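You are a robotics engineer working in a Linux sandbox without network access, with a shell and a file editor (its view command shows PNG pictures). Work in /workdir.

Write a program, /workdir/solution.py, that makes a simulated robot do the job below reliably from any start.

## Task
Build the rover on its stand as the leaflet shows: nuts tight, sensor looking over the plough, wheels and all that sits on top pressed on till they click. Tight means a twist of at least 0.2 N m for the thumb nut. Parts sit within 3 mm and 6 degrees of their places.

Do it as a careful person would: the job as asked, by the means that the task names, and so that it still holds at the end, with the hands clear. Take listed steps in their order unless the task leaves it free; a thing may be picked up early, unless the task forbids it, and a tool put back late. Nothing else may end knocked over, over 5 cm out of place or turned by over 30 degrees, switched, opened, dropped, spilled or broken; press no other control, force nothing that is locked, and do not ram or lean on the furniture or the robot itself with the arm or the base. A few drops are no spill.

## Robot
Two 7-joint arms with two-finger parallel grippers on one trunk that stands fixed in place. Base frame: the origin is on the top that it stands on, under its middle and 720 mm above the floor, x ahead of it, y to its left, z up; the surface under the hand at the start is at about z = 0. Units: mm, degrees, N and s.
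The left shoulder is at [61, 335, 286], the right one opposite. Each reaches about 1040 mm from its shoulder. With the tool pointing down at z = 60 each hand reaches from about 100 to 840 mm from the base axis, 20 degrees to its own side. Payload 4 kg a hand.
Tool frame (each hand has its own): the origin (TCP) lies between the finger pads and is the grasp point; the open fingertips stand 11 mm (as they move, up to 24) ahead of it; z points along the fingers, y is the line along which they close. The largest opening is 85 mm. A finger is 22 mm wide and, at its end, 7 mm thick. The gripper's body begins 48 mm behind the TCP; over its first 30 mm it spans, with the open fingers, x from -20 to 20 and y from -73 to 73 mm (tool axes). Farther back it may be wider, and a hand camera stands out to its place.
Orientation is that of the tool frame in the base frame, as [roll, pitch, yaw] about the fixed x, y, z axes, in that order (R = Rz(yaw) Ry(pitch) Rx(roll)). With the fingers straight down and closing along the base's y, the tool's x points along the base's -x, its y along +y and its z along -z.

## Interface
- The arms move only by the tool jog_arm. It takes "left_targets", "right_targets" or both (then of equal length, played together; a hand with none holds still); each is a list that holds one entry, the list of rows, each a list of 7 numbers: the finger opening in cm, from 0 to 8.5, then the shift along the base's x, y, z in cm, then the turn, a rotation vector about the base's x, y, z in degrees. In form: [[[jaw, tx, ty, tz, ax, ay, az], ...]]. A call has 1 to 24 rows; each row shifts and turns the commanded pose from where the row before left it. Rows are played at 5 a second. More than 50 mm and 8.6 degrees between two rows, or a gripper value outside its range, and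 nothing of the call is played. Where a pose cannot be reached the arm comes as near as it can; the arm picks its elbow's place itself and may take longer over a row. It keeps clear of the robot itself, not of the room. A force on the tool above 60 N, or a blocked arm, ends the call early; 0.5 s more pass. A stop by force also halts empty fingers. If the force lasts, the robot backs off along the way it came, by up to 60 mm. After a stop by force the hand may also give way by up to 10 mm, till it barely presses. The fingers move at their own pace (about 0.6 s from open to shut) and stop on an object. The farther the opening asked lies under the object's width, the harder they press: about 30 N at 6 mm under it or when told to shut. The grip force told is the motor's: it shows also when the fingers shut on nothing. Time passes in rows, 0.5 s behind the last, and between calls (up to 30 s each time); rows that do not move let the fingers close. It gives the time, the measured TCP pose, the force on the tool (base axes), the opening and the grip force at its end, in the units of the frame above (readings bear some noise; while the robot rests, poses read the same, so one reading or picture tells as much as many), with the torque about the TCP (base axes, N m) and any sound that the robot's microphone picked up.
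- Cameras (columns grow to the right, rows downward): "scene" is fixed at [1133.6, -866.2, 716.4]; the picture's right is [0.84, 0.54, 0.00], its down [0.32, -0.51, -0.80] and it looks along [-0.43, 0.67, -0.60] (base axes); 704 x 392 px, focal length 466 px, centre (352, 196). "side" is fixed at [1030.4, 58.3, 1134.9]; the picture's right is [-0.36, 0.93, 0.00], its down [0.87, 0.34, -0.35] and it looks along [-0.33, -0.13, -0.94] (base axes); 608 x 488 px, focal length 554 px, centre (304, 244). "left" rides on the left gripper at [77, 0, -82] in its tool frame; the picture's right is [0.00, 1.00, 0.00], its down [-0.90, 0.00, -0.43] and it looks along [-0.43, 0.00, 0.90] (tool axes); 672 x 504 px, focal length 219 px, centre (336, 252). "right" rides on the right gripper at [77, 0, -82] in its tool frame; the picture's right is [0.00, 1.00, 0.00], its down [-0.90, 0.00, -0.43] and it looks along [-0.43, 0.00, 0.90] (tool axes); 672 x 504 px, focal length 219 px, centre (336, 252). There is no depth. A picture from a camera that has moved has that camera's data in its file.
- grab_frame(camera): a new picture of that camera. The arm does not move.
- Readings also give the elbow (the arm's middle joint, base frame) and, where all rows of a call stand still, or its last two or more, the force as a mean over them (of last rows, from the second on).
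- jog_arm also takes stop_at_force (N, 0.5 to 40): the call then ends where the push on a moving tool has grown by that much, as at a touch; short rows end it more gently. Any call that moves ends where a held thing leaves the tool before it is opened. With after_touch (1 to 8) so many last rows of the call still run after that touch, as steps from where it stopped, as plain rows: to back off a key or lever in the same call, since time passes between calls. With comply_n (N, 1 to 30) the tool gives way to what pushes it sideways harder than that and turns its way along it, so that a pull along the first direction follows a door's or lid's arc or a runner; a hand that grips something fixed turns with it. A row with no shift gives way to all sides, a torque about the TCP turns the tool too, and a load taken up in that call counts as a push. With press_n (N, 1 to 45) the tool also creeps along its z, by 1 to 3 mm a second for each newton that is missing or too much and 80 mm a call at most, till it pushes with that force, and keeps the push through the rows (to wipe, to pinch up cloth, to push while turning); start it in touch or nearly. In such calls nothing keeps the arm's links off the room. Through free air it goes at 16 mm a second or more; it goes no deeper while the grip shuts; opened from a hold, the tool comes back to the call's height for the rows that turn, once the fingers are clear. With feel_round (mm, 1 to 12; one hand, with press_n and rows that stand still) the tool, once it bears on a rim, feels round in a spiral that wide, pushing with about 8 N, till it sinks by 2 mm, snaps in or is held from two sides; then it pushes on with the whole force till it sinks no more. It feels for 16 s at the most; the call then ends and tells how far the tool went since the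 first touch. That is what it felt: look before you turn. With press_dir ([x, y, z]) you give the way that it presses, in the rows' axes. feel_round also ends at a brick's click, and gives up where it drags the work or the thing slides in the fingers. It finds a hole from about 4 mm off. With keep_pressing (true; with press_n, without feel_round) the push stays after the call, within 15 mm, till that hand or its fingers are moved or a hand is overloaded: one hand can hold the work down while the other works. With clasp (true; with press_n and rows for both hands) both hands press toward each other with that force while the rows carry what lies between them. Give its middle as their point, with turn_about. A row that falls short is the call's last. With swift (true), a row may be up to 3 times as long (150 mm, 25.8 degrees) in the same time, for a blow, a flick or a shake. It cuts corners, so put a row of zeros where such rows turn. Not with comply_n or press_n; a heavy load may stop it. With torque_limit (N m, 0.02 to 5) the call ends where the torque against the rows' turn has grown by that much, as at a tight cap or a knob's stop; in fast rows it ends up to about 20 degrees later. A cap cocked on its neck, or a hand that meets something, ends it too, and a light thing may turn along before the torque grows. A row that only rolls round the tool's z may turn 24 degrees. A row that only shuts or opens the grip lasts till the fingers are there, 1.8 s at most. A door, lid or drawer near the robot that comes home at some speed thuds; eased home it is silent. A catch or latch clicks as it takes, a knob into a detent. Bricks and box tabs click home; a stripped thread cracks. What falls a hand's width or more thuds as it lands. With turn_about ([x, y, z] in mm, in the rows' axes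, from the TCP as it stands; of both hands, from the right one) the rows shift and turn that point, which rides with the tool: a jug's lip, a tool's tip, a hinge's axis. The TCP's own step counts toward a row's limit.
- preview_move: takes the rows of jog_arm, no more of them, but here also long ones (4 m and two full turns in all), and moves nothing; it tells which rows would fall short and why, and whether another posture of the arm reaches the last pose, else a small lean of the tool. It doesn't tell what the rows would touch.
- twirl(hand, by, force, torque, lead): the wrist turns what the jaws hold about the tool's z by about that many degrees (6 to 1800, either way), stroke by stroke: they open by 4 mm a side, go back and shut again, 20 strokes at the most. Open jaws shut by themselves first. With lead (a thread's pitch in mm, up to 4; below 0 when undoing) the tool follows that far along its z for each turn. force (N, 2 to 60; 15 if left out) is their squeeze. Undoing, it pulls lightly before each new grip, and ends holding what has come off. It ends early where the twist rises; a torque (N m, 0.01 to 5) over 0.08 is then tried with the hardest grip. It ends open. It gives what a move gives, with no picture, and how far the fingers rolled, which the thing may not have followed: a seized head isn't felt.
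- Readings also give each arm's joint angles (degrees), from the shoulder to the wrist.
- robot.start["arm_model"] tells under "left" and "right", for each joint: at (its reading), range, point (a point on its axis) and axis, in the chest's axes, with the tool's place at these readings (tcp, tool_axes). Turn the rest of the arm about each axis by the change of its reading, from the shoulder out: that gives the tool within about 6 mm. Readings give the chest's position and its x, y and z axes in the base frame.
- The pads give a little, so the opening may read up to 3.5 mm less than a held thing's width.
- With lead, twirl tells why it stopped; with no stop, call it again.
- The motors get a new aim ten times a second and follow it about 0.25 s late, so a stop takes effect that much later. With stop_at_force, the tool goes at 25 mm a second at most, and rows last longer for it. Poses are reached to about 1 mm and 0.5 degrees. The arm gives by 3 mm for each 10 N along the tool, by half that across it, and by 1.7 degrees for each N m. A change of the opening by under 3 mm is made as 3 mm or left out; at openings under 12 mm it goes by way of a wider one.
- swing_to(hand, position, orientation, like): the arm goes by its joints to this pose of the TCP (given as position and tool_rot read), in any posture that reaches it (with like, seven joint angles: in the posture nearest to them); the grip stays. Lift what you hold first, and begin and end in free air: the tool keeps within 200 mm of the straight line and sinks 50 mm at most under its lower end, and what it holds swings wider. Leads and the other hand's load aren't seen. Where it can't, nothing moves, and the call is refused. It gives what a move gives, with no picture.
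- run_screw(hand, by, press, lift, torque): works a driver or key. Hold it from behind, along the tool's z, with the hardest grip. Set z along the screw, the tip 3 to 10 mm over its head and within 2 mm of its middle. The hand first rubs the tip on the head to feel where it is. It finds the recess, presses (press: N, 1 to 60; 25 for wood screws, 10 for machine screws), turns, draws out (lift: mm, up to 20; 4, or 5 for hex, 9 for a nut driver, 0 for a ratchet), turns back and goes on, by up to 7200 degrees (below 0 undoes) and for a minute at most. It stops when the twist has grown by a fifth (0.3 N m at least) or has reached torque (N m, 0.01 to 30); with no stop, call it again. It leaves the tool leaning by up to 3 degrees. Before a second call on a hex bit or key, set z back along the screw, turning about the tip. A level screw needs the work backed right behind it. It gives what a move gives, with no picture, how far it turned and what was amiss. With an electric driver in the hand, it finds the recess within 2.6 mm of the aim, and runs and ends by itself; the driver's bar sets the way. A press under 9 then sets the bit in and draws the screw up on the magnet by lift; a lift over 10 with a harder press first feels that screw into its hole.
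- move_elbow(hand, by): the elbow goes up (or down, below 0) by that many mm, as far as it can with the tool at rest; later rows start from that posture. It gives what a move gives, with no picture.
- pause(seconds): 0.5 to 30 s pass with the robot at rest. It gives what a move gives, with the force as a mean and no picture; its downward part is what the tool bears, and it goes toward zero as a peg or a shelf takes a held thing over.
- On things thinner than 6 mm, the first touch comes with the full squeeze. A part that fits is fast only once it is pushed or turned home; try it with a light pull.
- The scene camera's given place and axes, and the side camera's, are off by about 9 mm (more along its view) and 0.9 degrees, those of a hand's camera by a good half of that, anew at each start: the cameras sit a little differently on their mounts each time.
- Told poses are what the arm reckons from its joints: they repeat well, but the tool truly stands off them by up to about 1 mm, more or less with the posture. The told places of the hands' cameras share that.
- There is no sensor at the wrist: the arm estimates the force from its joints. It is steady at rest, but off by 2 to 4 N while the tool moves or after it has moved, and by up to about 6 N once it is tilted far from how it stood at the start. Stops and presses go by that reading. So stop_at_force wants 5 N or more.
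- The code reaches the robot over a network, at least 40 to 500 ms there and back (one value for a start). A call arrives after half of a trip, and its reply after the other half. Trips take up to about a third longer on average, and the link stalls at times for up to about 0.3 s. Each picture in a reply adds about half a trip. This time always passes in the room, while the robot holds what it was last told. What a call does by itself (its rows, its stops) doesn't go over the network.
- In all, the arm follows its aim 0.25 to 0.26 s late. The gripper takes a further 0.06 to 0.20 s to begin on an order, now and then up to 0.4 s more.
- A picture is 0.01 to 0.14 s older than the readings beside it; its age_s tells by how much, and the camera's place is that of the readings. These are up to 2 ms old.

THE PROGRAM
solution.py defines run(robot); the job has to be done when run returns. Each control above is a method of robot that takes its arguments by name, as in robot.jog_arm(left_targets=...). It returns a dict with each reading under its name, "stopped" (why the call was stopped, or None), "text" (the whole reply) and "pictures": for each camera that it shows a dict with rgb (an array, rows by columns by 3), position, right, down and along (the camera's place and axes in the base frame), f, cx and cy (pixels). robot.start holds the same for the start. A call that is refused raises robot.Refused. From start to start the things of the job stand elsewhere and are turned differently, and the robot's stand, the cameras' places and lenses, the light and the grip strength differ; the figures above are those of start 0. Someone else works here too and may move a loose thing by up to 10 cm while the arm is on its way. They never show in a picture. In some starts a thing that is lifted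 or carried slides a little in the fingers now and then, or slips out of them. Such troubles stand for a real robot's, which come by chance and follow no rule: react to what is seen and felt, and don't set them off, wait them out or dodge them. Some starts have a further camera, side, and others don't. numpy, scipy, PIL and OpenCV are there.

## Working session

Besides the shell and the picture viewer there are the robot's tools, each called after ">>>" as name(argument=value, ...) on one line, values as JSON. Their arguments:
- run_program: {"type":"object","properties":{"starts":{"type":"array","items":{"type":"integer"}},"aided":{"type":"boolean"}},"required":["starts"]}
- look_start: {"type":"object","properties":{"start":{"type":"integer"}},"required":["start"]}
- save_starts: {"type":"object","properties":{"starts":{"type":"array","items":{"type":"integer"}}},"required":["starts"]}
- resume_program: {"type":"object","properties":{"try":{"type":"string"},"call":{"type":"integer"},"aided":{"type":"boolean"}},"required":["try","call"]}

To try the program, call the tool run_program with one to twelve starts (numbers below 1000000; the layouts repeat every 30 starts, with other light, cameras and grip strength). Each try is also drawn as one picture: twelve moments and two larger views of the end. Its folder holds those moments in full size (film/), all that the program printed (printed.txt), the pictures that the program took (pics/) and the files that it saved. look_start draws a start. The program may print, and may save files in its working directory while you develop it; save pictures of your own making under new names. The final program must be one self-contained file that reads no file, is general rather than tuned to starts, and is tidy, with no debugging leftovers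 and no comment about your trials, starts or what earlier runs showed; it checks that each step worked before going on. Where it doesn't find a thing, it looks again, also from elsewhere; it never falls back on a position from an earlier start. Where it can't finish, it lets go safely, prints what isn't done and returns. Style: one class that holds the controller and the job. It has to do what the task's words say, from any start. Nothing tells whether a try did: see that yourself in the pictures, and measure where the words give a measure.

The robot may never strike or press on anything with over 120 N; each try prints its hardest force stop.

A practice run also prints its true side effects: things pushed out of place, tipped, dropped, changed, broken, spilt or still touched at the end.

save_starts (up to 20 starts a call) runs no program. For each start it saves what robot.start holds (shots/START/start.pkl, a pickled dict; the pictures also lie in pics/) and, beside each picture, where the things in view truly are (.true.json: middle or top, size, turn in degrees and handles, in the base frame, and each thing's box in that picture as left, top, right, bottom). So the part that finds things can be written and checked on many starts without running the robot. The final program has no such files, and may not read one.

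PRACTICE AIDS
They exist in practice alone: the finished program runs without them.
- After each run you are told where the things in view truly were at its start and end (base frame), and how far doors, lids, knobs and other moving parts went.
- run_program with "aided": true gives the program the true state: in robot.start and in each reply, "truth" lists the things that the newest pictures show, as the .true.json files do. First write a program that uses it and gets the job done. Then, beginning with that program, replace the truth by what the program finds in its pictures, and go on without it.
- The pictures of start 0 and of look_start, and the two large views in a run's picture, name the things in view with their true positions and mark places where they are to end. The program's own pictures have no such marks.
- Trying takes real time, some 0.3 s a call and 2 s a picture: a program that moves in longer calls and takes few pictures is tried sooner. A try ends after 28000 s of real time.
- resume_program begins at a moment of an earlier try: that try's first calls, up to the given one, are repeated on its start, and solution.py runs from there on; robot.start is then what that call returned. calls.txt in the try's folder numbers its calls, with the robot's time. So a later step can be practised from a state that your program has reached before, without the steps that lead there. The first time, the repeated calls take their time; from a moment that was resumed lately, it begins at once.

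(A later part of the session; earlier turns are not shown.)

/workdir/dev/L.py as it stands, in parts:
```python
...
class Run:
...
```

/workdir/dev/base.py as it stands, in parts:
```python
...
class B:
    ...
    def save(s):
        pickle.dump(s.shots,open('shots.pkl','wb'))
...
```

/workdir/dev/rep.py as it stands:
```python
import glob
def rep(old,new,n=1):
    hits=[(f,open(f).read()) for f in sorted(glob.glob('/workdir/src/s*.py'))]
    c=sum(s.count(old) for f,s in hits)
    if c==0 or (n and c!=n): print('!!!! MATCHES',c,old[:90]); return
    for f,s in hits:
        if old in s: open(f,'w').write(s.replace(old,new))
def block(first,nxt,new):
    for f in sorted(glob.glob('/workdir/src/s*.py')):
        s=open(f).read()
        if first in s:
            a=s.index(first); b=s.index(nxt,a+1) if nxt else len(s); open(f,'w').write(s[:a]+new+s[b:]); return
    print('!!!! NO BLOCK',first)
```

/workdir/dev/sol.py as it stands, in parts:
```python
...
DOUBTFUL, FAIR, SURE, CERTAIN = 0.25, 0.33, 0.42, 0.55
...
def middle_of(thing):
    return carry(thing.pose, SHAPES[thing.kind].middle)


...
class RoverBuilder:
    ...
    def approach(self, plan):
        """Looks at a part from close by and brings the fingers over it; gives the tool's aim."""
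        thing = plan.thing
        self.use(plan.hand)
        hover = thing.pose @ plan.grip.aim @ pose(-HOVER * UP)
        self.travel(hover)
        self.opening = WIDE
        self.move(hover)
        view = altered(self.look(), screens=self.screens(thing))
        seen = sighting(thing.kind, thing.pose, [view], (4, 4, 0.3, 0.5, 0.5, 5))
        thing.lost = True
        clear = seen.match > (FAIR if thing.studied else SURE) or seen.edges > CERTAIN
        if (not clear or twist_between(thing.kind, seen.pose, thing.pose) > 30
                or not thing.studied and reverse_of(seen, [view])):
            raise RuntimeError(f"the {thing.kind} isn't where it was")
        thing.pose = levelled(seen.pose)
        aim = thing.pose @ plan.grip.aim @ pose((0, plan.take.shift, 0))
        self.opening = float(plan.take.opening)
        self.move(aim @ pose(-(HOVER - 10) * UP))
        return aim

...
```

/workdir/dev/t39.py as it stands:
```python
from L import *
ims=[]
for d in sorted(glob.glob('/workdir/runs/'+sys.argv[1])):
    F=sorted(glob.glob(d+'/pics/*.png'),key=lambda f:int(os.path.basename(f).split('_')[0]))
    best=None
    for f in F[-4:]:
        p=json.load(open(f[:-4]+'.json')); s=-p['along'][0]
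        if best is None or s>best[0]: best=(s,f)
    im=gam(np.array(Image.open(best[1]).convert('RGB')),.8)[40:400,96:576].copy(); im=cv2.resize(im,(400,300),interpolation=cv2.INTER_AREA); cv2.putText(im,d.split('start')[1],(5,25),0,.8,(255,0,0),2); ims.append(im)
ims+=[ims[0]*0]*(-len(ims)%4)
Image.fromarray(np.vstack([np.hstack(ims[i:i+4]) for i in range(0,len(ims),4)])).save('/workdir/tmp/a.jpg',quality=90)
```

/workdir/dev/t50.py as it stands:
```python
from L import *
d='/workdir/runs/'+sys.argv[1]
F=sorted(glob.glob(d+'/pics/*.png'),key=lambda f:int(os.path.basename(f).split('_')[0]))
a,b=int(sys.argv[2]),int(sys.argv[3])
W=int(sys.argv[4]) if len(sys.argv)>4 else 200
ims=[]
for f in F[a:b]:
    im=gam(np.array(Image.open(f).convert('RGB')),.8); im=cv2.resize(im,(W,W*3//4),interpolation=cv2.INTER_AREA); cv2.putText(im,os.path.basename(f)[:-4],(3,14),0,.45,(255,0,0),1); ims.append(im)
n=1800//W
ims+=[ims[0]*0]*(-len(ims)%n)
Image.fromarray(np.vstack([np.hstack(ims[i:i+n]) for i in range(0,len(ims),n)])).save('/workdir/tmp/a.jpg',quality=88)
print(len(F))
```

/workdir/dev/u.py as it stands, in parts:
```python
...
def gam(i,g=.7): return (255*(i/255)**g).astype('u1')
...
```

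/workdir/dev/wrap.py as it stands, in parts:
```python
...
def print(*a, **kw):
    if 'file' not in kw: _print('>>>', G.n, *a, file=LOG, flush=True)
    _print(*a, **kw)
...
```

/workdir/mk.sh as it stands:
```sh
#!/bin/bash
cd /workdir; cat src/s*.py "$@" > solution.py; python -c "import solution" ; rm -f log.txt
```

View /workdir/tmp/a.jpg

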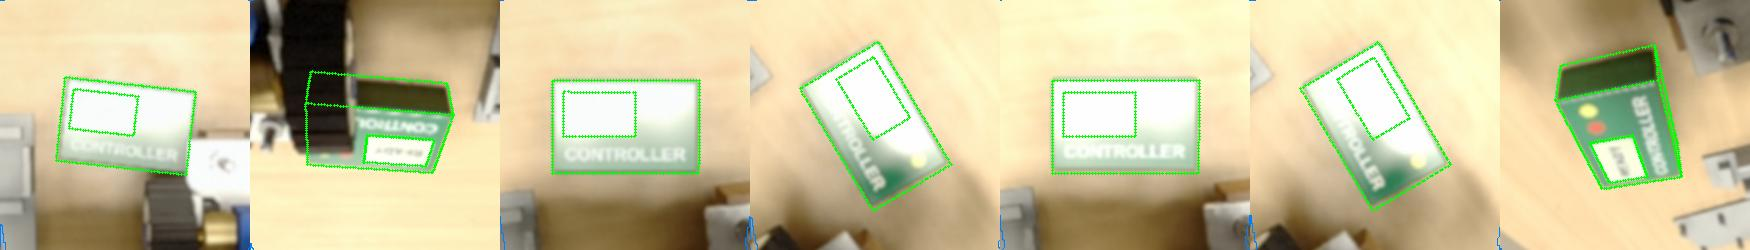

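```bash
cd /workdir/dev && python - <<'E'
from rep import *
rep('''        clear = seen.match > (FAIR if thing.studied else SURE) or seen.edges > CERTAIN
''','''        unmoved = thing.studied and norm(middle_of(seen) - middle_of(thing)) < 3
        clear = (seen.match > (FAIR if thing.studied else SURE)
                 or seen.edges > (FAIR if unmoved else CERTAIN))
''')
E
python t50.py 045_start112 46 64 200; cp ../tmp/a.jpg ../tmp/m0.jpg; python t50.py 045_start131 56 83 200; cp ../tmp/a.jpg ../tmp/m1.jpg; python t50.py 042_start106 46 64 200; cp ../tmp/a.jpg ../tmp/m2.jpg; python - <<'E'
from PIL import Image; import numpy as np
Image.fromarray(np.vstack([np.array(Image.open(f'/workdir/tmp/m{i}.jpg')) for i in range(3)])).save('/workdir/tmp/a.jpg',quality=90)
E
```

```text
105
127
117
```

View /workdir/tmp/a.jpg

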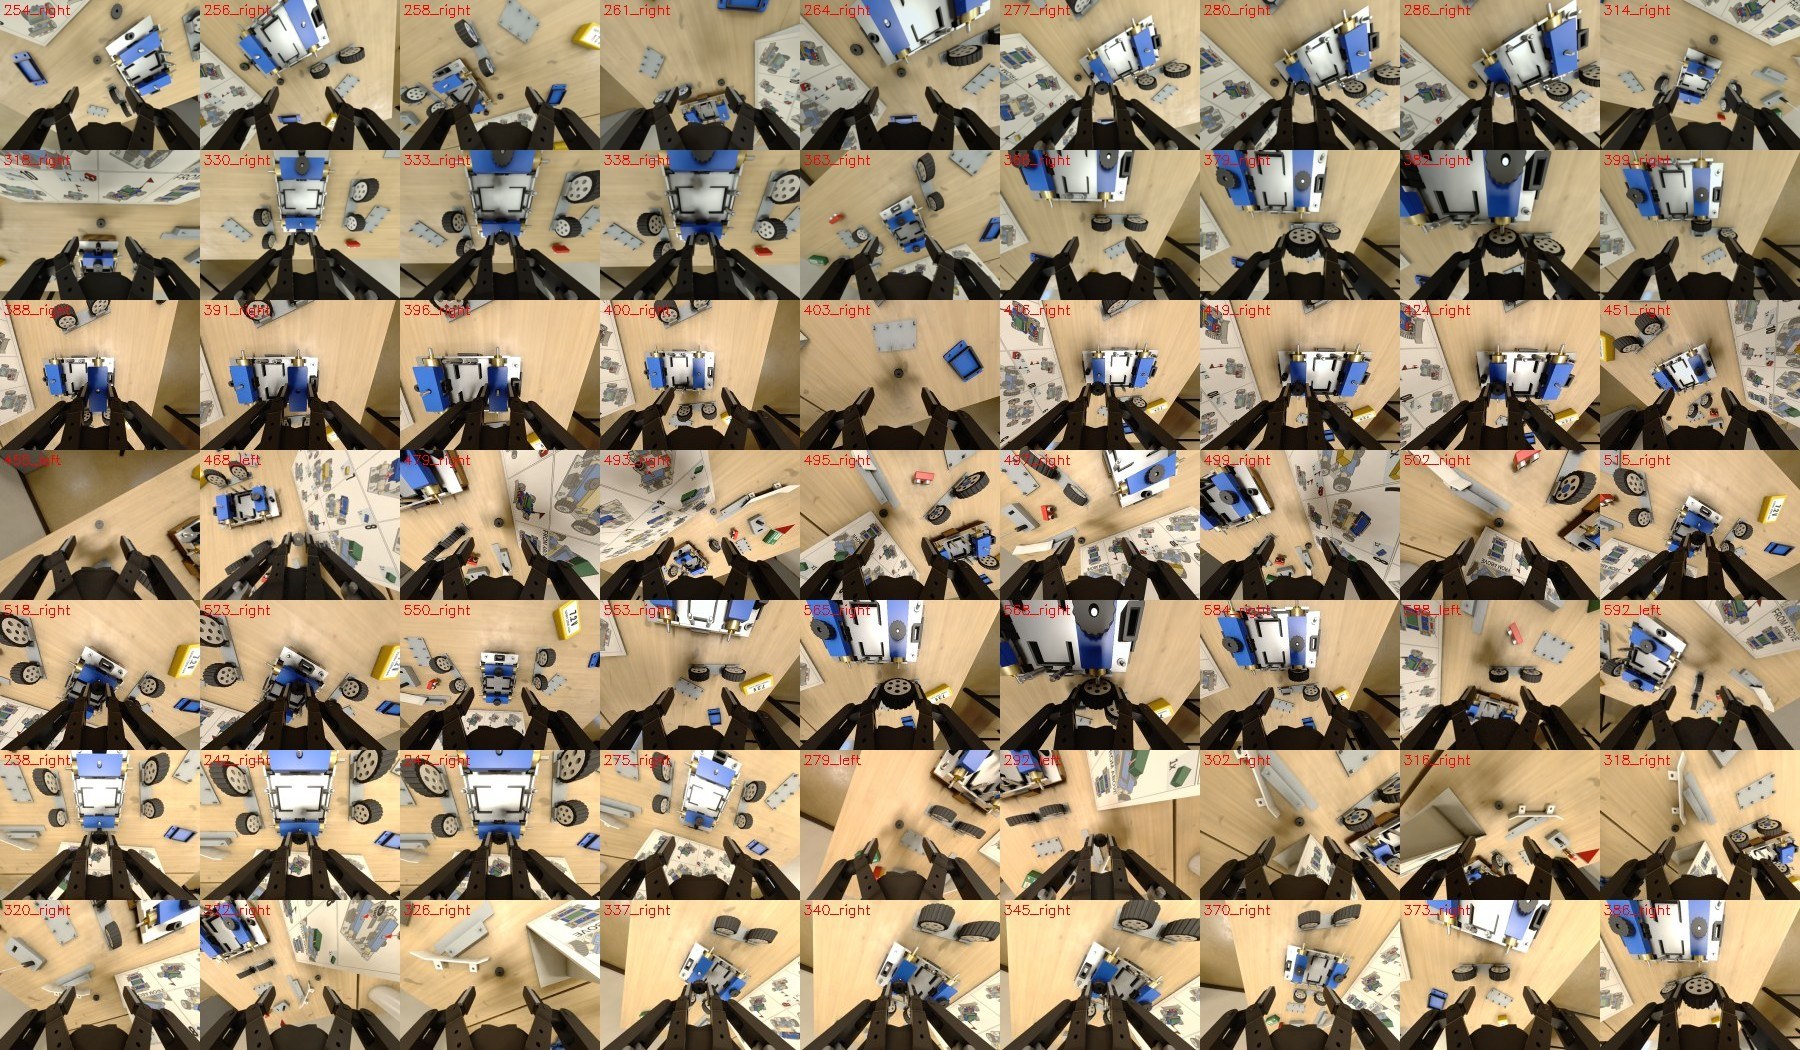

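```bash
cd /workdir/dev && python - <<'E'
from L import *
W=[]
for f in sorted(glob.glob('/workdir/runs/0[23]*/log.pkl')):
    R=Run(f.split('/')[-2])
    W+=list({R.V[x['n']]['width'] for x in R.fits if x['kind']=='nut' and x['by']=='measure_load'})
print(np.histogram(W,np.arange(24,33,.5)))
E
grep -c "missed the nut" ../runs/0[234]*/printed.txt | grep -v ":0"; python - <<'E'
from L import *
ims=[]
for r,ns in (('045_start131',(479,499,502)),('042_start106',(302,322,326))):
    for n in ns:
        im=np.array(Image.open(f'/workdir/runs/{r}/pics/{n}_right.png').convert('RGB')); c={499:(336,308),322:(336,245)}.get(n,(336,243))
        ims.append(cv2.resize(gam(cv2.getRectSubPix(im,(64,64),c),.6),(280,280),interpolation=cv2.INTER_CUBIC))
Image.fromarray(np.hstack(ims)).save('/workdir/tmp/a.jpg')
E
grep -n -B1 -A16 "^2[67][0-9] .*grab_frame" ../runs/042_start106/calls.txt | sed -n 1,45p | tr '\n' ';'
```

```text
(array([ 0,  0,  0,  0,  0,  0,  5, 39, 46, 10,  0,  0,  0,  0,  0,  0,  0]), array([24. , 24.5, 25. , 25.5, 26. , 26.5, 27. , 27.5, 28. , 28.5, 29. , 29.5, 30. , 30.5, 31. , 31.5, 32. , 32.5]))
../runs/020_start38/printed.txt:1
../runs/021_start50/printed.txt:1
../runs/023_start48/printed.txt:1
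../runs/033_start98/printed.txt:1
../runs/042_start106/printed.txt:1
../runs/045_start112/printed.txt:1
../runs/045_start131/printed.txt:1
263-263 619.2 s jog_arm;264:264 619.4 s grab_frame;265-265 620.9 s jog_arm;266-266 624.6 s jog_arm;267-267 625.5 s jog_arm;268-268 626.4 s jog_arm;269-269 627.4 s jog_arm;270-270 628.7 s jog_arm;271-271 629.5 s jog_arm;272-272 630.8 s jog_arm;273-273 632.7 s jog_arm;274-274 634.0 s jog_arm;275-275 635.1 s jog_arm;276-276 640.7 s swing_to;277:277 640.9 s grab_frame;278-278 646.0 s swing_to;279:279 646.1 s grab_frame;280-280 651.1 s swing_to;281-281 651.3 s grab_frame;282-282 656.6 s swing_to;283-283 656.8 s grab_frame;284-284 664.4 s swing_to;285-285 665.6 s jog_arm;286-286 665.8 s grab_frame;287-287 666.8 s jog_arm;288-288 670.5 s jog_arm;289-289 671.4 s jog_arm;290-290 672.2 s jog_arm;291-291 673.1 s jog_arm;292-292 674.4 s jog_arm;293-293 675.3 s jog_arm;294-294 676.8 s jog_arm;295-295 677.9 s jog_arm;
```

View /workdir/tmp/a.jpg

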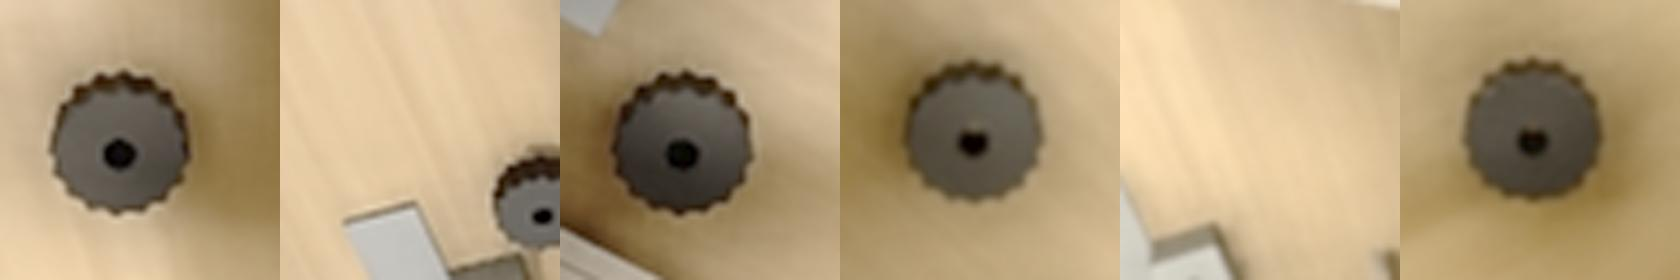

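```bash
cd /workdir && cat > solution.py <<'E'
def run(robot):
    keys = ("right_position", "right_tool_rot", "right_width", "right_grip_force", "right_force", "stopped")
    print([robot.start.get(k) for k in keys])
    for _ in range(3):
        r = robot.jog_arm(right_targets=[[[0, 0, 0, 0, 0, 0, 0]]]); print(r["time_s"], [r[k] for k in keys])
    robot.grab_frame(camera="right")
E
grep -h -B4 -A3 "missed the nut" runs/02*/log.txt | cut -c1-170
```

```text
     rover #193 0.60 [0.1 -0.2 0.1|0.2 -0.1 -0.0]
     is_seated #197 clamp 0.80 [-0.0 0.2 0.2|-0.1 0.1 -0.2] 
@197 t350.2 nut: nut from [ 438.3 -250.1   -0.1] to [ 529.4 -149.5   63. ] right cost 0 lean 0/0 w28 open 44/44 r0+0 SEAT
     approach #201 nut 0.70 [-0.2 0.5 -0.0|0.0 0.0 -0.0] 
>>> 209 Trying again: the fingers missed the nut.
   review #220 R0 v4 3s: nut 0.68 [ 408 -338    7] r0+0
@220 t414.7 nut: nut from [ 408.3 -338.2    0.1] to [ 529.4 -149.5   63. ] right cost 1 lean 0/0 w28 open 44/44 r0+0 SEAT
     approach #223 nut 0.70 [0.1 -1.0 -0.0|-0.0 -0.0 -0.0] 
--
     rover #179 0.55 [-0.2 -0.3 -0.5|0.1 -0.0 0.1]
     is_seated #183 clamp 0.68 [0.1 -0.3 -0.3|0.8 0.2 0.6] 
@183 t331.2 nut: nut from [ 835.6 -366.2    0.2] to [420.  -40.2   0. ] right cost 7 lean 24/24 w28 open 44/44 r0+0 TABLE
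     approach #186 nut 0.67 [0.1 0.5 0.0|-0.0 0.0 -0.1] 
>>> 194 Trying again: the fingers missed the nut.
   review #205 R0 v4 3s: nut 0.72 [ 770 -360    7] r0+0
@205 t380.6 nut: nut from [ 770.4 -360.1   -0. ] to [420.  -40.2   0. ] right cost 3 lean 12/12 w28 open 44/44 r0+0 TABLE
     approach #208 nut 0.63 [0.4 0.3 0.0|-0.0 -0.0 -0.1] 
--
     rover #239 0.52 [-0.9 0.6 -0.2|-0.0 -0.1 0.6]
     is_seated #243 clamp 0.71 [-0.1 0.0 -0.7|-0.1 0.0 0.1] 
@243 t418.0 nut: nut from [490.6 -58.1   0.4] to [ 579.  -150.4   63. ] right cost 0 lean 0/0 w28 open 44/44 r0+0 SEAT
     approach #247 nut 0.60 [-0.1 1.0 -0.0|-0.0 0.0 0.0] 
>>> 255 Trying again: the fingers missed the nut.
   review #266 R1 v4 3s: nut 0.72 [510   5   7] r0+0
@266 t485.6 nut: nut from [510.1   5.3  -0.8] to [ 579.  -150.4   63. ] right cost 0 lean 0/0 w28 open 44/44 r0+0 SEAT
     approach #269 nut 0.71 [0.3 0.4 -0.0|0.0 -0.0 -0.0] 
```

>>> resume_program(try="042_start106", call=271)

```text
start 106: the program ran to its end; ended at 633 s after 4 calls; force stops 0; side effects: none; picture: runs/046_start106/film.png
truly, at the start (base frame, mm): drive motor middle [712.0, -421.0, 16.0], turned -107.0 degrees; drive motor middle [655.0, -403.0, 16.0], turned -107.0 degrees; motor clamp middle [636.0, -559.0, 9.0], turned 16.0 degrees; drive motor middle [658.0, 105.0, 16.0], turned -91.0 degrees; drive motor middle [598.0, 106.0, 16.0], turned -91.0 degrees; motor clamp middle [798.0, -111.0, 9.0], turned -129.0 degrees; rover battery middle [752.0, -538.0, 13.0], turned 122.0 degrees; thumb nut middle [464.0, -35.0, 8.0], turned 74.0 degrees; thumb nut middle [708.0, 65.0, 8.0], turned 91.0 degrees; rover wheel middle [652.0, -281.0, 33.0], turned 107.0 degrees; rover wheel middle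 [626.0, -19.0, 33.0], turned 91.0 degrees; rover wheel middle [562.0, -308.0, 33.0], turned 107.0 degrees; rover wheel middle [532.0, -19.0, 33.0], turned 91.0 degrees; deck middle [449.0, -489.0, 8.0], turned -104.0 degrees; controller middle [748.0, 213.0, 12.0], turned -136.0 degrees; plough middle [429.0, 204.0, 17.0], turned 55.0 degrees
truly, at the end (base frame, mm): drive motor middle [528.0, -191.0, 42.0], turned 169.0 degrees; drive motor middle [653.0, -191.0, 42.0], turned 177.0 degrees; motor clamp middle [529.0, -149.0, 54.0], turned 89.0 degrees; drive motor middle [653.0, -109.0, 42.0], turned 0.0 degrees; drive motor middle [529.0, -108.0, 42.0], turned 5.0 degrees; motor clamp middle [653.0, -150.0, 54.0], turned -91.0 degrees; rover battery middle [752.0, -538.0, 13.0], turned 122.0 degrees; thumb nut middle [529.0, -149.0, 70.0], turned 49.0 degrees; thumb nut middle [346.0, 122.0, 8.0], turned 37.0 degrees; rover wheel middle [652.0, -281.0, 33.0], turned 107.0 degrees; rover wheel middle [626.0, -19.0, 33.0], turned 91.0 degrees; rover wheel middle [562.0, -308.0, 33.0], turned 107.0 degrees; rover wheel middle [532.0, -19.0, 33.0], turned 91.0 degrees; deck middle [449.0, -489.0, 8.0], turned -104.0 degrees; controller middle [748.0, 213.0, 12.0], turned -136.0 degrees; plough middle [429.0, 204.0, 17.0], turned 55.0 degrees
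[[420.9, 70.3, 28.1], [179.9, -0.2, 45.1], 0.0, 27.7, [-0.8, 0.5, -1.3], None]
630.4 [[420.9, 70.3, 28.1], [179.9, -0.2, 45.1], 0.0, 27.7, [-0.8, 0.4, -1.2], None]
631.3 [[420.9, 70.4, 28.1], [179.9, -0.2, 45.1], 0.0, 27.4, [-0.8, 0.4, -1.2], None]
632.2 [[420.9, 70.4, 28.1], [179.9, -0.2, 45.1], 0.0, 28.1, [-0.8, 0.4, -1.3], None]
```

```bash
cd /workdir && ./mk.sh && wc -l solution.py
```

```text
2032 solution.py
```

```bash
cd /workdir && python dev/lint.py; awk 'length>100' solution.py; diff tmp/clean45.py solution.py; cp solution.py tmp/clean47.py
```

```text
2033 lines
1578c1578,1580
<         clear = seen.match > (FAIR if thing.studied else SURE) or seen.edges > CERTAIN
---
>         unmoved = thing.studied and norm(middle_of(seen) - middle_of(thing)) < 3
>         clear = (seen.match > (FAIR if thing.studied else SURE)
>                  or seen.edges > (FAIR if unmoved else CERTAIN))
```

>>> run_program(starts=[114,115,116,117,118,120,121])

```text
start 114: the program ran to its end; ended at 1914 s after 838 calls; force stops 0; side effects: none; picture: runs/047_start114/film.png
truly, at the start (base frame, mm): drive motor middle [681.0, -116.0, 16.0], turned -117.0 degrees; drive motor middle [628.0, -89.0, 16.0], turned -117.0 degrees; motor clamp middle [813.0, -95.0, 9.0], turned 38.0 degrees; drive motor middle [610.0, 451.0, 16.0], turned -99.0 degrees; drive motor middle [550.0, 460.0, 16.0], turned -99.0 degrees; motor clamp middle [390.0, 530.0, 9.0], turned 118.0 degrees; rover battery middle [508.0, -142.0, 13.0], turned -154.0 degrees; thumb nut middle [682.0, -191.0, 8.0], turned 8.0 degrees; thumb nut middle [554.0, 357.0, 8.0], turned -135.0 degrees; rover wheel middle [695.0, 48.0, 33.0], turned 84.0 degrees; rover wheel middle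 [745.0, 374.0, 33.0], turned 91.0 degrees; rover wheel middle [601.0, 58.0, 33.0], turned 84.0 degrees; rover wheel middle [651.0, 373.0, 33.0], turned 91.0 degrees; deck middle [385.0, -109.0, 8.0], turned -113.0 degrees; controller middle [788.0, 623.0, 12.0], turned -26.0 degrees; plough middle [508.0, 688.0, 17.0], turned -27.0 degrees
truly, at the end (base frame, mm): drive motor middle [529.0, 158.0, 42.0], turned 135.0 degrees; drive motor middle [654.0, 159.0, 42.0], turned 105.0 degrees; motor clamp middle [654.0, 201.0, 54.0], turned -90.0 degrees; drive motor middle [529.0, 242.0, 42.0], turned 49.0 degrees; drive motor middle [654.0, 242.0, 42.0], turned 56.0 degrees; motor clamp middle [530.0, 200.0, 54.0], turned 90.0 degrees; rover battery middle [592.0, 201.0, 43.0], turned -89.0 degrees; thumb nut middle [653.0, 200.0, 70.0], turned 73.0 degrees; thumb nut middle [529.0, 200.0, 70.0], turned 172.0 degrees; rover wheel middle [529.0, 125.0, 42.0], turned 0.0 degrees; rover wheel middle [529.0, 274.0, 42.0], turned -180.0 degrees; rover wheel middle [654.0, 126.0, 42.0], turned -179.0 degrees; rover wheel middle [654.0, 274.0, 42.0], turned 0.0 degrees; deck middle [591.0, 200.0, 74.0], turned -90.0 degrees; controller middle [591.0, 200.0, 84.0], turned -90.0 degrees; plough middle [701.0, 200.0, 37.0], turned 90.0 degrees
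Trying again: the clamp doesn't go into its seat.
Trying again: the clamp slipped out of the fingers.
Trying again: the clamp didn't slide along.
The rover is built.

start 115: the program ran to its end; ended at 1523 s after 666 calls; force stops 0; side effects: none; picture: runs/047_start115/film.png
truly, at the start (base frame, mm): drive motor middle [727.0, -415.0, 16.0], turned -82.0 degrees; drive motor middle [667.0, -423.0, 16.0], turned -82.0 degrees; motor clamp middle [828.0, -155.0, 9.0], turned 62.0 degrees; drive motor middle [633.0, 115.0, 16.0], turned -78.0 degrees; drive motor middle [574.0, 103.0, 16.0], turned -78.0 degrees; motor clamp middle [765.0, -30.0, 9.0], turned -115.0 degrees; rover battery middle [756.0, -566.0, 13.0], turned 54.0 degrees; thumb nut middle [846.0, -418.0, 8.0], turned -157.0 degrees; thumb nut middle [512.0, -327.0, 8.0], turned -26.0 degrees; rover wheel middle [645.0, -257.0, 33.0], turned 95.0 degrees; rover wheel middle [670.0, 5.0, 33.0], turned 91.0 degrees; rover wheel middle [551.0, -266.0, 33.0], turned 95.0 degrees; rover wheel middle [576.0, 3.0, 33.0], turned 91.0 degrees; deck middle [485.0, -451.0, 8.0], turned 109.0 degrees; controller middle [758.0, 115.0, 12.0], turned -79.0 degrees; plough middle [453.0, 71.0, 20.0], turned 59.0 degrees
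truly, at the end (base frame, mm): drive motor middle [530.0, -192.0, 42.0], turned 121.0 degrees; drive motor middle [654.0, -190.0, 42.0], turned 165.0 degrees; motor clamp middle [653.0, -148.0, 54.0], turned 92.0 degrees; drive motor middle [528.0, -110.0, 42.0], turned 64.0 degrees; drive motor middle [653.0, -107.0, 42.0], turned 19.0 degrees; motor clamp middle [530.0, -151.0, 54.0], turned -89.0 degrees; rover battery middle [591.0, -149.0, 43.0], turned 91.0 degrees; thumb nut middle [653.0, -149.0, 70.0], turned -120.0 degrees; thumb nut middle [529.0, -151.0, 70.0], turned -51.0 degrees; rover wheel middle [655.0, -223.0, 42.0], turned 0.0 degrees; rover wheel middle [528.0, -77.0, 42.0], turned 1.0 degrees; rover wheel middle [531.0, -225.0, 42.0], turned -179.0 degrees; rover wheel middle [652.0, -74.0, 42.0], turned 1.0 degrees; deck middle [591.0, -150.0, 74.0], turned 91.0 degrees; controller middle [591.0, -150.0, 84.0], turned -89.0 degrees; plough middle [701.0, -148.0, 37.0], turned 91.0 degrees
Trying again: the plough isn't where it was.
The rover is built.

start 116: the program ran to its end; ended at 1596 s after 727 calls; force stops 0; side effects: none; picture: runs/047_start116/film.png
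truly, at the start (base frame, mm): drive motor middle [832.0, -408.0, 16.0], turned -55.0 degrees; drive motor middle [783.0, -443.0, 16.0], turned -55.0 degrees; motor clamp middle [617.0, -258.0, 9.0], turned -172.0 degrees; drive motor middle [719.0, 95.0, 16.0], turned -97.0 degrees; drive motor middle [659.0, 103.0, 16.0], turned -97.0 degrees; motor clamp middle [861.0, -191.0, 9.0], turned 115.0 degrees; rover battery middle [721.0, -549.0, 13.0], turned 5.0 degrees; thumb nut middle [476.0, -388.0, 8.0], turned -16.0 degrees; thumb nut middle [480.0, -101.0, 8.0], turned -111.0 degrees; rover wheel middle [684.0, -352.0, 33.0], turned 103.0 degrees; rover wheel middle [744.0, 16.0, 33.0], turned 92.0 degrees; rover wheel middle [593.0, -373.0, 33.0], turned 103.0 degrees; rover wheel middle [650.0, 12.0, 33.0], turned 92.0 degrees; deck middle [538.0, -514.0, 8.0], turned 91.0 degrees; controller middle [869.0, 39.0, 12.0], turned -88.0 degrees; plough middle [467.0, 77.0, 17.0], turned -86.0 degrees
truly, at the end (base frame, mm): drive motor middle [703.0, -192.0, 42.0], turned -1.0 degrees; drive motor middle [579.0, -191.0, 42.0], turned 141.0 degrees; motor clamp middle [703.0, -151.0, 54.0], turned -90.0 degrees; drive motor middle [703.0, -109.0, 42.0], turned 179.0 degrees; drive motor middle [579.0, -108.0, 42.0], turned 73.0 degrees; motor clamp middle [579.0, -150.0, 54.0], turned -90.0 degrees; rover battery middle [642.0, -150.0, 43.0], turned 90.0 degrees; thumb nut middle [703.0, -151.0, 70.0], turned -15.0 degrees; thumb nut middle [579.0, -149.0, 70.0], turned -142.0 degrees; rover wheel middle [702.0, -225.0, 42.0], turned 179.0 degrees; rover wheel middle [703.0, -76.0, 42.0], turned 179.0 degrees; rover wheel middle [579.0, -224.0, 42.0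], turned 180.0 degrees; rover wheel middle [579.0, -75.0, 42.0], turned -1.0 degrees; deck middle [641.0, -150.0, 74.0], turned 89.0 degrees; controller middle [641.0, -150.0, 84.0], turned 89.0 degrees; plough middle [751.0, -151.0, 37.0], turned 90.0 degrees
Trying again: the clamp slipped out of the fingers.
Trying again: the deck slipped out of the fingers.
The rover is built.

start 117: the program ran to its end; ended at 1494 s after 702 calls; force stops 0; side effects: none; picture: runs/047_start117/film.png
truly, at the start (base frame, mm): drive motor middle [813.0, -368.0, 16.0], turned -90.0 degrees; drive motor middle [753.0, -368.0, 16.0], turned -90.0 degrees; motor clamp middle [454.0, -456.0, 9.0], turned -86.0 degrees; drive motor middle [618.0, 85.0, 16.0], turned -97.0 degrees; drive motor middle [559.0, 92.0, 16.0], turned -97.0 degrees; motor clamp middle [833.0, 149.0, 9.0], turned 84.0 degrees; rover battery middle [325.0, -520.0, 13.0], turned -145.0 degrees; thumb nut middle [477.0, -75.0, 8.0], turned 62.0 degrees; thumb nut middle [439.0, -317.0, 8.0], turned -81.0 degrees; rover wheel middle [629.0, -372.0, 33.0], turned 83.0 degrees; rover wheel middle [747.0, -22.0, 33.0], turned 98.0 degrees; rover wheel middle [536.0, -361.0, 33.0], turned 83.0 degrees; rover wheel middle [654.0, -35.0, 33.0], turned 98.0 degrees; deck middle [655.0, -539.0, 8.0], turned -122.0 degrees; controller middle [749.0, 65.0, 12.0], turned 165.0 degrees; plough middle [459.0, 190.0, 14.0], turned -71.0 degrees
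truly, at the end (base frame, mm): drive motor middle [653.0, -242.0, 42.0], turned 0.0 degrees; drive motor middle [530.0, -242.0, 42.0], turned 0.0 degrees; motor clamp middle [530.0, -200.0, 54.0], turned -90.0 degrees; drive motor middle [654.0, -159.0, 42.0], turned 132.0 degrees; drive motor middle [530.0, -159.0, 42.0], turned 34.0 degrees; motor clamp middle [654.0, -200.0, 54.0], turned 90.0 degrees; rover battery middle [591.0, -201.0, 43.0], turned -90.0 degrees; thumb nut middle [530.0, -200.0, 70.0], turned 6.0 degrees; thumb nut middle [654.0, -200.0, 70.0], turned -115.0 degrees; rover wheel middle [653.0, -275.0, 42.0], turned -179.0 degrees; rover wheel middle [530.0, -126.0, 42.0], turned -180.0 degrees; rover wheel middle [530.0, -275.0, 42.0], turned -180.0 degrees; rover wheel middle [653.0, -127.0, 42.0], turned 0.0 degrees; deck middle [592.0, -200.0, 74.0], turned -90.0 degrees; controller middle [592.0, -200.0, 84.0], turned 90.0 degrees; plough middle [702.0, -200.0, 37.0], turned 90.0 degrees
Trying again: the plough isn't where it was.
The rover is built.

start 118: the program ran to its end; ended at 1512 s after 687 calls; force stops 0; side effects: none; picture: runs/047_start118/film.png
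truly, at the start (base frame, mm): drive motor middle [673.0, -394.0, 16.0], turned -61.0 degrees; drive motor middle [620.0, -424.0, 16.0], turned -61.0 degrees; motor clamp middle [484.0, -450.0, 9.0], turned 53.0 degrees; drive motor middle [759.0, 127.0, 16.0], turned -110.0 degrees; drive motor middle [703.0, 148.0, 16.0], turned -110.0 degrees; motor clamp middle [572.0, -12.0, 9.0], turned 31.0 degrees; rover battery middle [778.0, -404.0, 13.0], turned 171.0 degrees; thumb nut middle [862.0, -213.0, 8.0], turned 112.0 degrees; thumb nut middle [488.0, 8.0, 8.0], turned -23.0 degrees; rover wheel middle [776.0, -310.0, 33.0], turned 85.0 degrees; rover wheel middle [765.0, -5.0, 33.0], turned 72.0 degrees; rover wheel middle [682.0, -301.0, 33.0], turned 85.0 degrees; rover wheel middle [676.0, 24.0, 33.0], turned 72.0 degrees; deck middle [626.0, -619.0, 8.0], turned 124.0 degrees; controller middle [838.0, -128.0, 12.0], turned -61.0 degrees; plough middle [427.0, 238.0, 17.0], turned -105.0 degrees
truly, at the end (base frame, mm): drive motor middle [703.0, -193.0, 42.0], turned 66.0 degrees; drive motor middle [579.0, -191.0, 42.0], turned 119.0 degrees; motor clamp middle [579.0, -149.0, 54.0], turned 89.0 degrees; drive motor middle [704.0, -110.0, 42.0], turned 179.0 degrees; drive motor middle [580.0, -108.0, 42.0], turned 56.0 degrees; motor clamp middle [703.0, -151.0, 54.0], turned 89.0 degrees; rover battery middle [641.0, -151.0, 43.0], turned -91.0 degrees; thumb nut middle [703.0, -151.0, 70.0], turned 179.0 degrees; thumb nut middle [579.0, -149.0, 70.0], turned -49.0 degrees; rover wheel middle [578.0, -223.0, 42.0], turned -1.0 degrees; rover wheel middle [704.0, -77.0, 42.0], turned 179.0 degrees; rover wheel middle [702.0, -225.0, 42.0],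 turned 179.0 degrees; rover wheel middle [580.0, -75.0, 42.0], turned -1.0 degrees; deck middle [641.0, -150.0, 74.0], turned 89.0 degrees; controller middle [641.0, -150.0, 84.0], turned -91.0 degrees; plough middle [751.0, -152.0, 37.0], turned 89.0 degrees
Trying again: the motor isn't where it was.
The rover is built.

start 120: the program ran to its end; ended at 1518 s after 665 calls; force stops 0; side effects: none; picture: runs/047_start120/film.png
truly, at the start (base frame, mm): drive motor middle [676.0, -426.0, 16.0], turned -91.0 degrees; drive motor middle [616.0, -424.0, 16.0], turned -91.0 degrees; motor clamp middle [557.0, -326.0, 9.0], turned -8.0 degrees; drive motor middle [749.0, 113.0, 16.0], turned -95.0 degrees; drive motor middle [690.0, 118.0, 16.0], turned -95.0 degrees; motor clamp middle [598.0, 101.0, 9.0], turned -171.0 degrees; rover battery middle [625.0, -567.0, 13.0], turned 72.0 degrees; thumb nut middle [587.0, -259.0, 8.0], turned -123.0 degrees; thumb nut middle [580.0, -46.0, 8.0], turned 69.0 degrees; rover wheel middle [795.0, -345.0, 33.0], turned 88.0 degrees; rover wheel middle [747.0, 2.0, 33.0], turned 95.0 degrees; rover wheel middle [701.0, -343.0, 33.0], turned 88.0 degrees; rover wheel middle [653.0, -6.0, 33.0], turned 95.0 degrees; deck middle [458.0, -431.0, 8.0], turned -161.0 degrees; controller middle [847.0, -53.0, 12.0], turned 21.0 degrees; plough middle [471.0, 300.0, 14.0], turned -40.0 degrees
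truly, at the end (base frame, mm): drive motor middle [704.0, -190.0, 42.0], turned -111.0 degrees; drive motor middle [580.0, -192.0, 42.0], turned 92.0 degrees; motor clamp middle [579.0, -150.0, 54.0], turned 91.0 degrees; drive motor middle [703.0, -107.0, 42.0], turned -179.0 degrees; drive motor middle [579.0, -109.0, 42.0], turned 58.0 degrees; motor clamp middle [704.0, -148.0, 54.0], turned 91.0 degrees; rover battery middle [641.0, -150.0, 43.0], turned 91.0 degrees; thumb nut middle [703.0, -149.0, 70.0], turned -153.0 degrees; thumb nut middle [579.0, -150.0, 70.0], turned 39.0 degrees; rover wheel middle [580.0, -225.0, 42.0], turned 1.0 degrees; rover wheel middle [702.0, -74.0, 42.0], turned -179.0 degrees; rover wheel middle [704.0, -222.0, 42.0], turned -1.0 degrees; rover wheel middle [578.0, -77.0, 42.0], turned -179.0 degrees; deck middle [641.0, -149.0, 74.0], turned -89.0 degrees; controller middle [641.0, -149.0, 84.0], turned -89.0 degrees; plough middle [751.0, -148.0, 37.0], turned 90.0 degrees
The rover is built.

start 121: the program ran to its end; ended at 1993 s after 754 calls; force stops 0; side effects: none; picture: runs/047_start121/film.png
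truly, at the start (base frame, mm): drive motor middle [814.0, -441.0, 16.0], turned -85.0 degrees; drive motor middle [754.0, -446.0, 16.0], turned -85.0 degrees; motor clamp middle [507.0, -333.0, 9.0], turned -162.0 degrees; drive motor middle [713.0, 87.0, 16.0], turned -93.0 degrees; drive motor middle [653.0, 90.0, 16.0], turned -93.0 degrees; motor clamp middle [454.0, -87.0, 9.0], turned -170.0 degrees; rover battery middle [762.0, -615.0, 13.0], turned -97.0 degrees; thumb nut middle [425.0, -396.0, 8.0], turned -157.0 degrees; thumb nut middle [436.0, -198.0, 8.0], turned -114.0 degrees; rover wheel middle [756.0, -353.0, 33.0], turned 81.0 degrees; rover wheel middle [666.0, -9.0, 33.0], turned 92.0 degrees; rover wheel middle [663.0, -339.0, 33.0], turned 81.0 degrees; rover wheel middle [572.0, -11.0, 33.0], turned 92.0 degrees; deck middle [533.0, -595.0, 8.0], turned 43.0 degrees; controller middle [812.0, 62.0, 12.0], turned 100.0 degrees; plough middle [437.0, 197.0, 17.0], turned 75.0 degrees
truly, at the end (base frame, mm): drive motor middle [654.0, -241.0, 42.0], turned 0.0 degrees; drive motor middle [529.0, -242.0, 42.0], turned 0.0 degrees; motor clamp middle [529.0, -200.0, 54.0], turned -89.0 degrees; drive motor middle [653.0, -158.0, 42.0], turned -179.0 degrees; drive motor middle [529.0, -159.0, 42.0], turned 146.0 degrees; motor clamp middle [653.0, -199.0, 54.0], turned 91.0 degrees; rover battery middle [592.0, -201.0, 43.0], turned -90.0 degrees; thumb nut middle [653.0, -200.0, 70.0], turned -120.0 degrees; thumb nut middle [529.0, -201.0, 70.0], turned -153.0 degrees; rover wheel middle [530.0, -275.0, 42.0], turned 0.0 degrees; rover wheel middle [528.0, -126.0, 42.0], turned -179.0 degrees; rover wheel middle [654.0, -273.0, 42.0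], turned -180.0 degrees; rover wheel middle [653.0, -125.0, 42.0], turned 1.0 degrees; deck middle [591.0, -200.0, 74.0], turned 91.0 degrees; controller middle [591.0, -200.0, 84.0], turned 91.0 degrees; plough middle [701.0, -199.0, 37.0], turned 90.0 degrees
Trying again: the sensor slipped out of the fingers.
The rover is built.
```

```bash
cd /workdir/dev && python t39.py '047*' && cp ../tmp/a.jpg ../tmp/b.jpg && python t50.py 047_start114 38 74 200
```

```text
147
```

View /workdir/tmp/b.jpg

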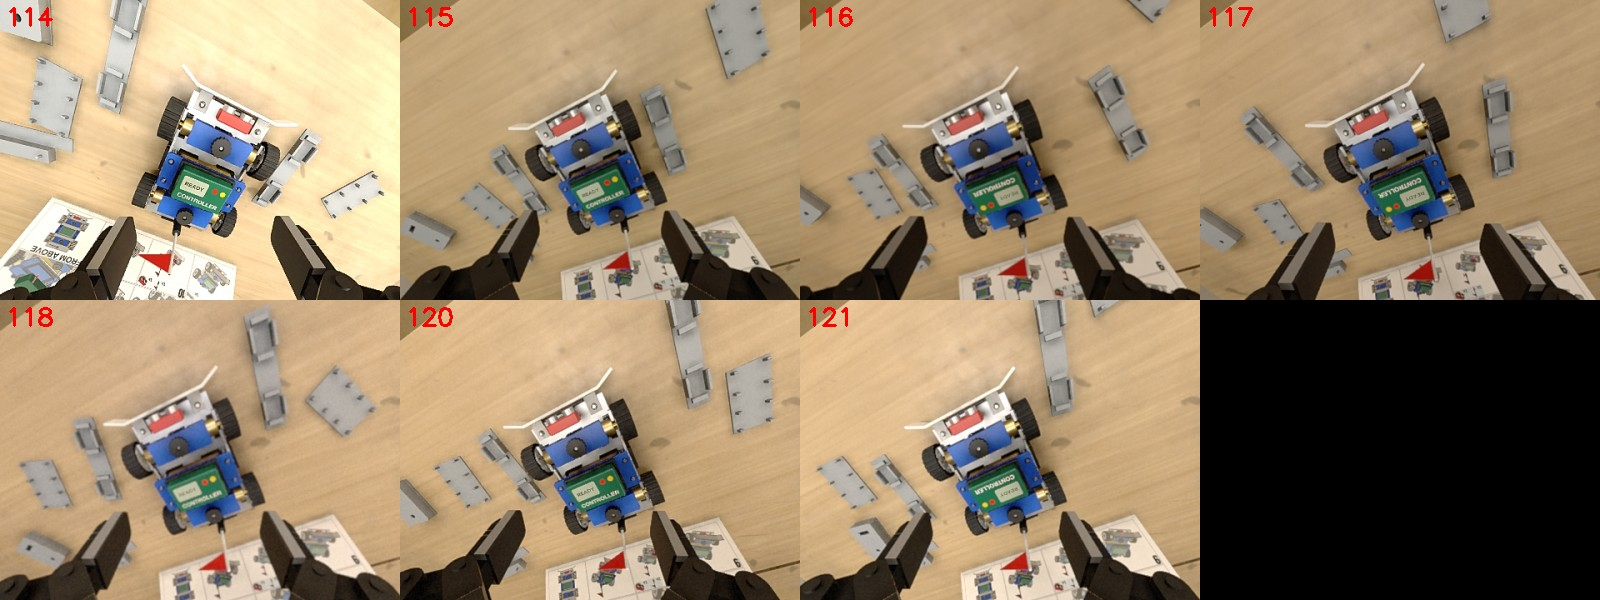

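View /workdir/tmp/a.jpg

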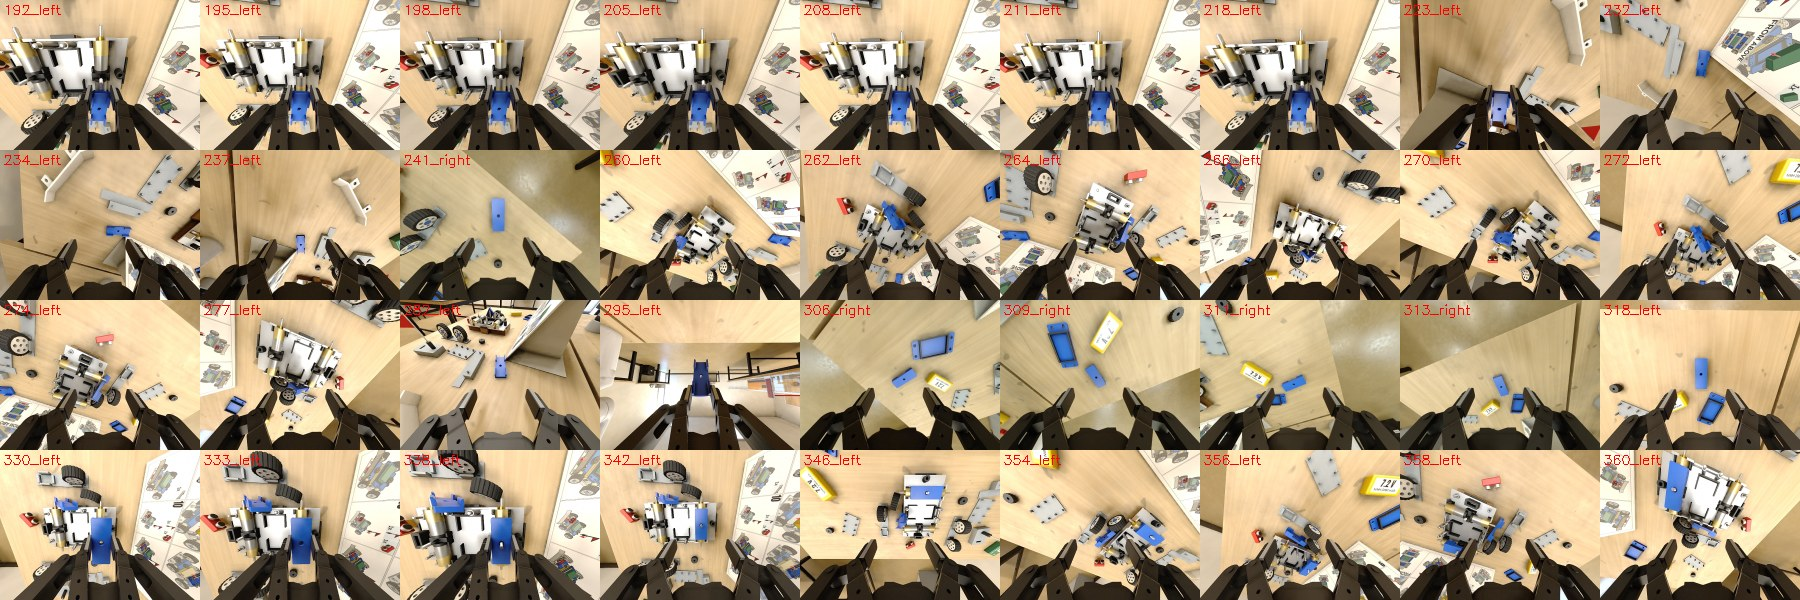

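```bash
cd /workdir && cmp solution.py tmp/clean47.py && echo same && wc -l solution.py && ls runs 2>/dev/null | tail -5; ls -d /workdir/*/ 
```

```text
same
2032 solution.py
047_start116
047_start117
047_start118
047_start120
047_start121
/workdir/dev/
/workdir/pics/
/workdir/runs/
/workdir/shots/
/workdir/src/
/workdir/start0/
/workdir/tmp/
```

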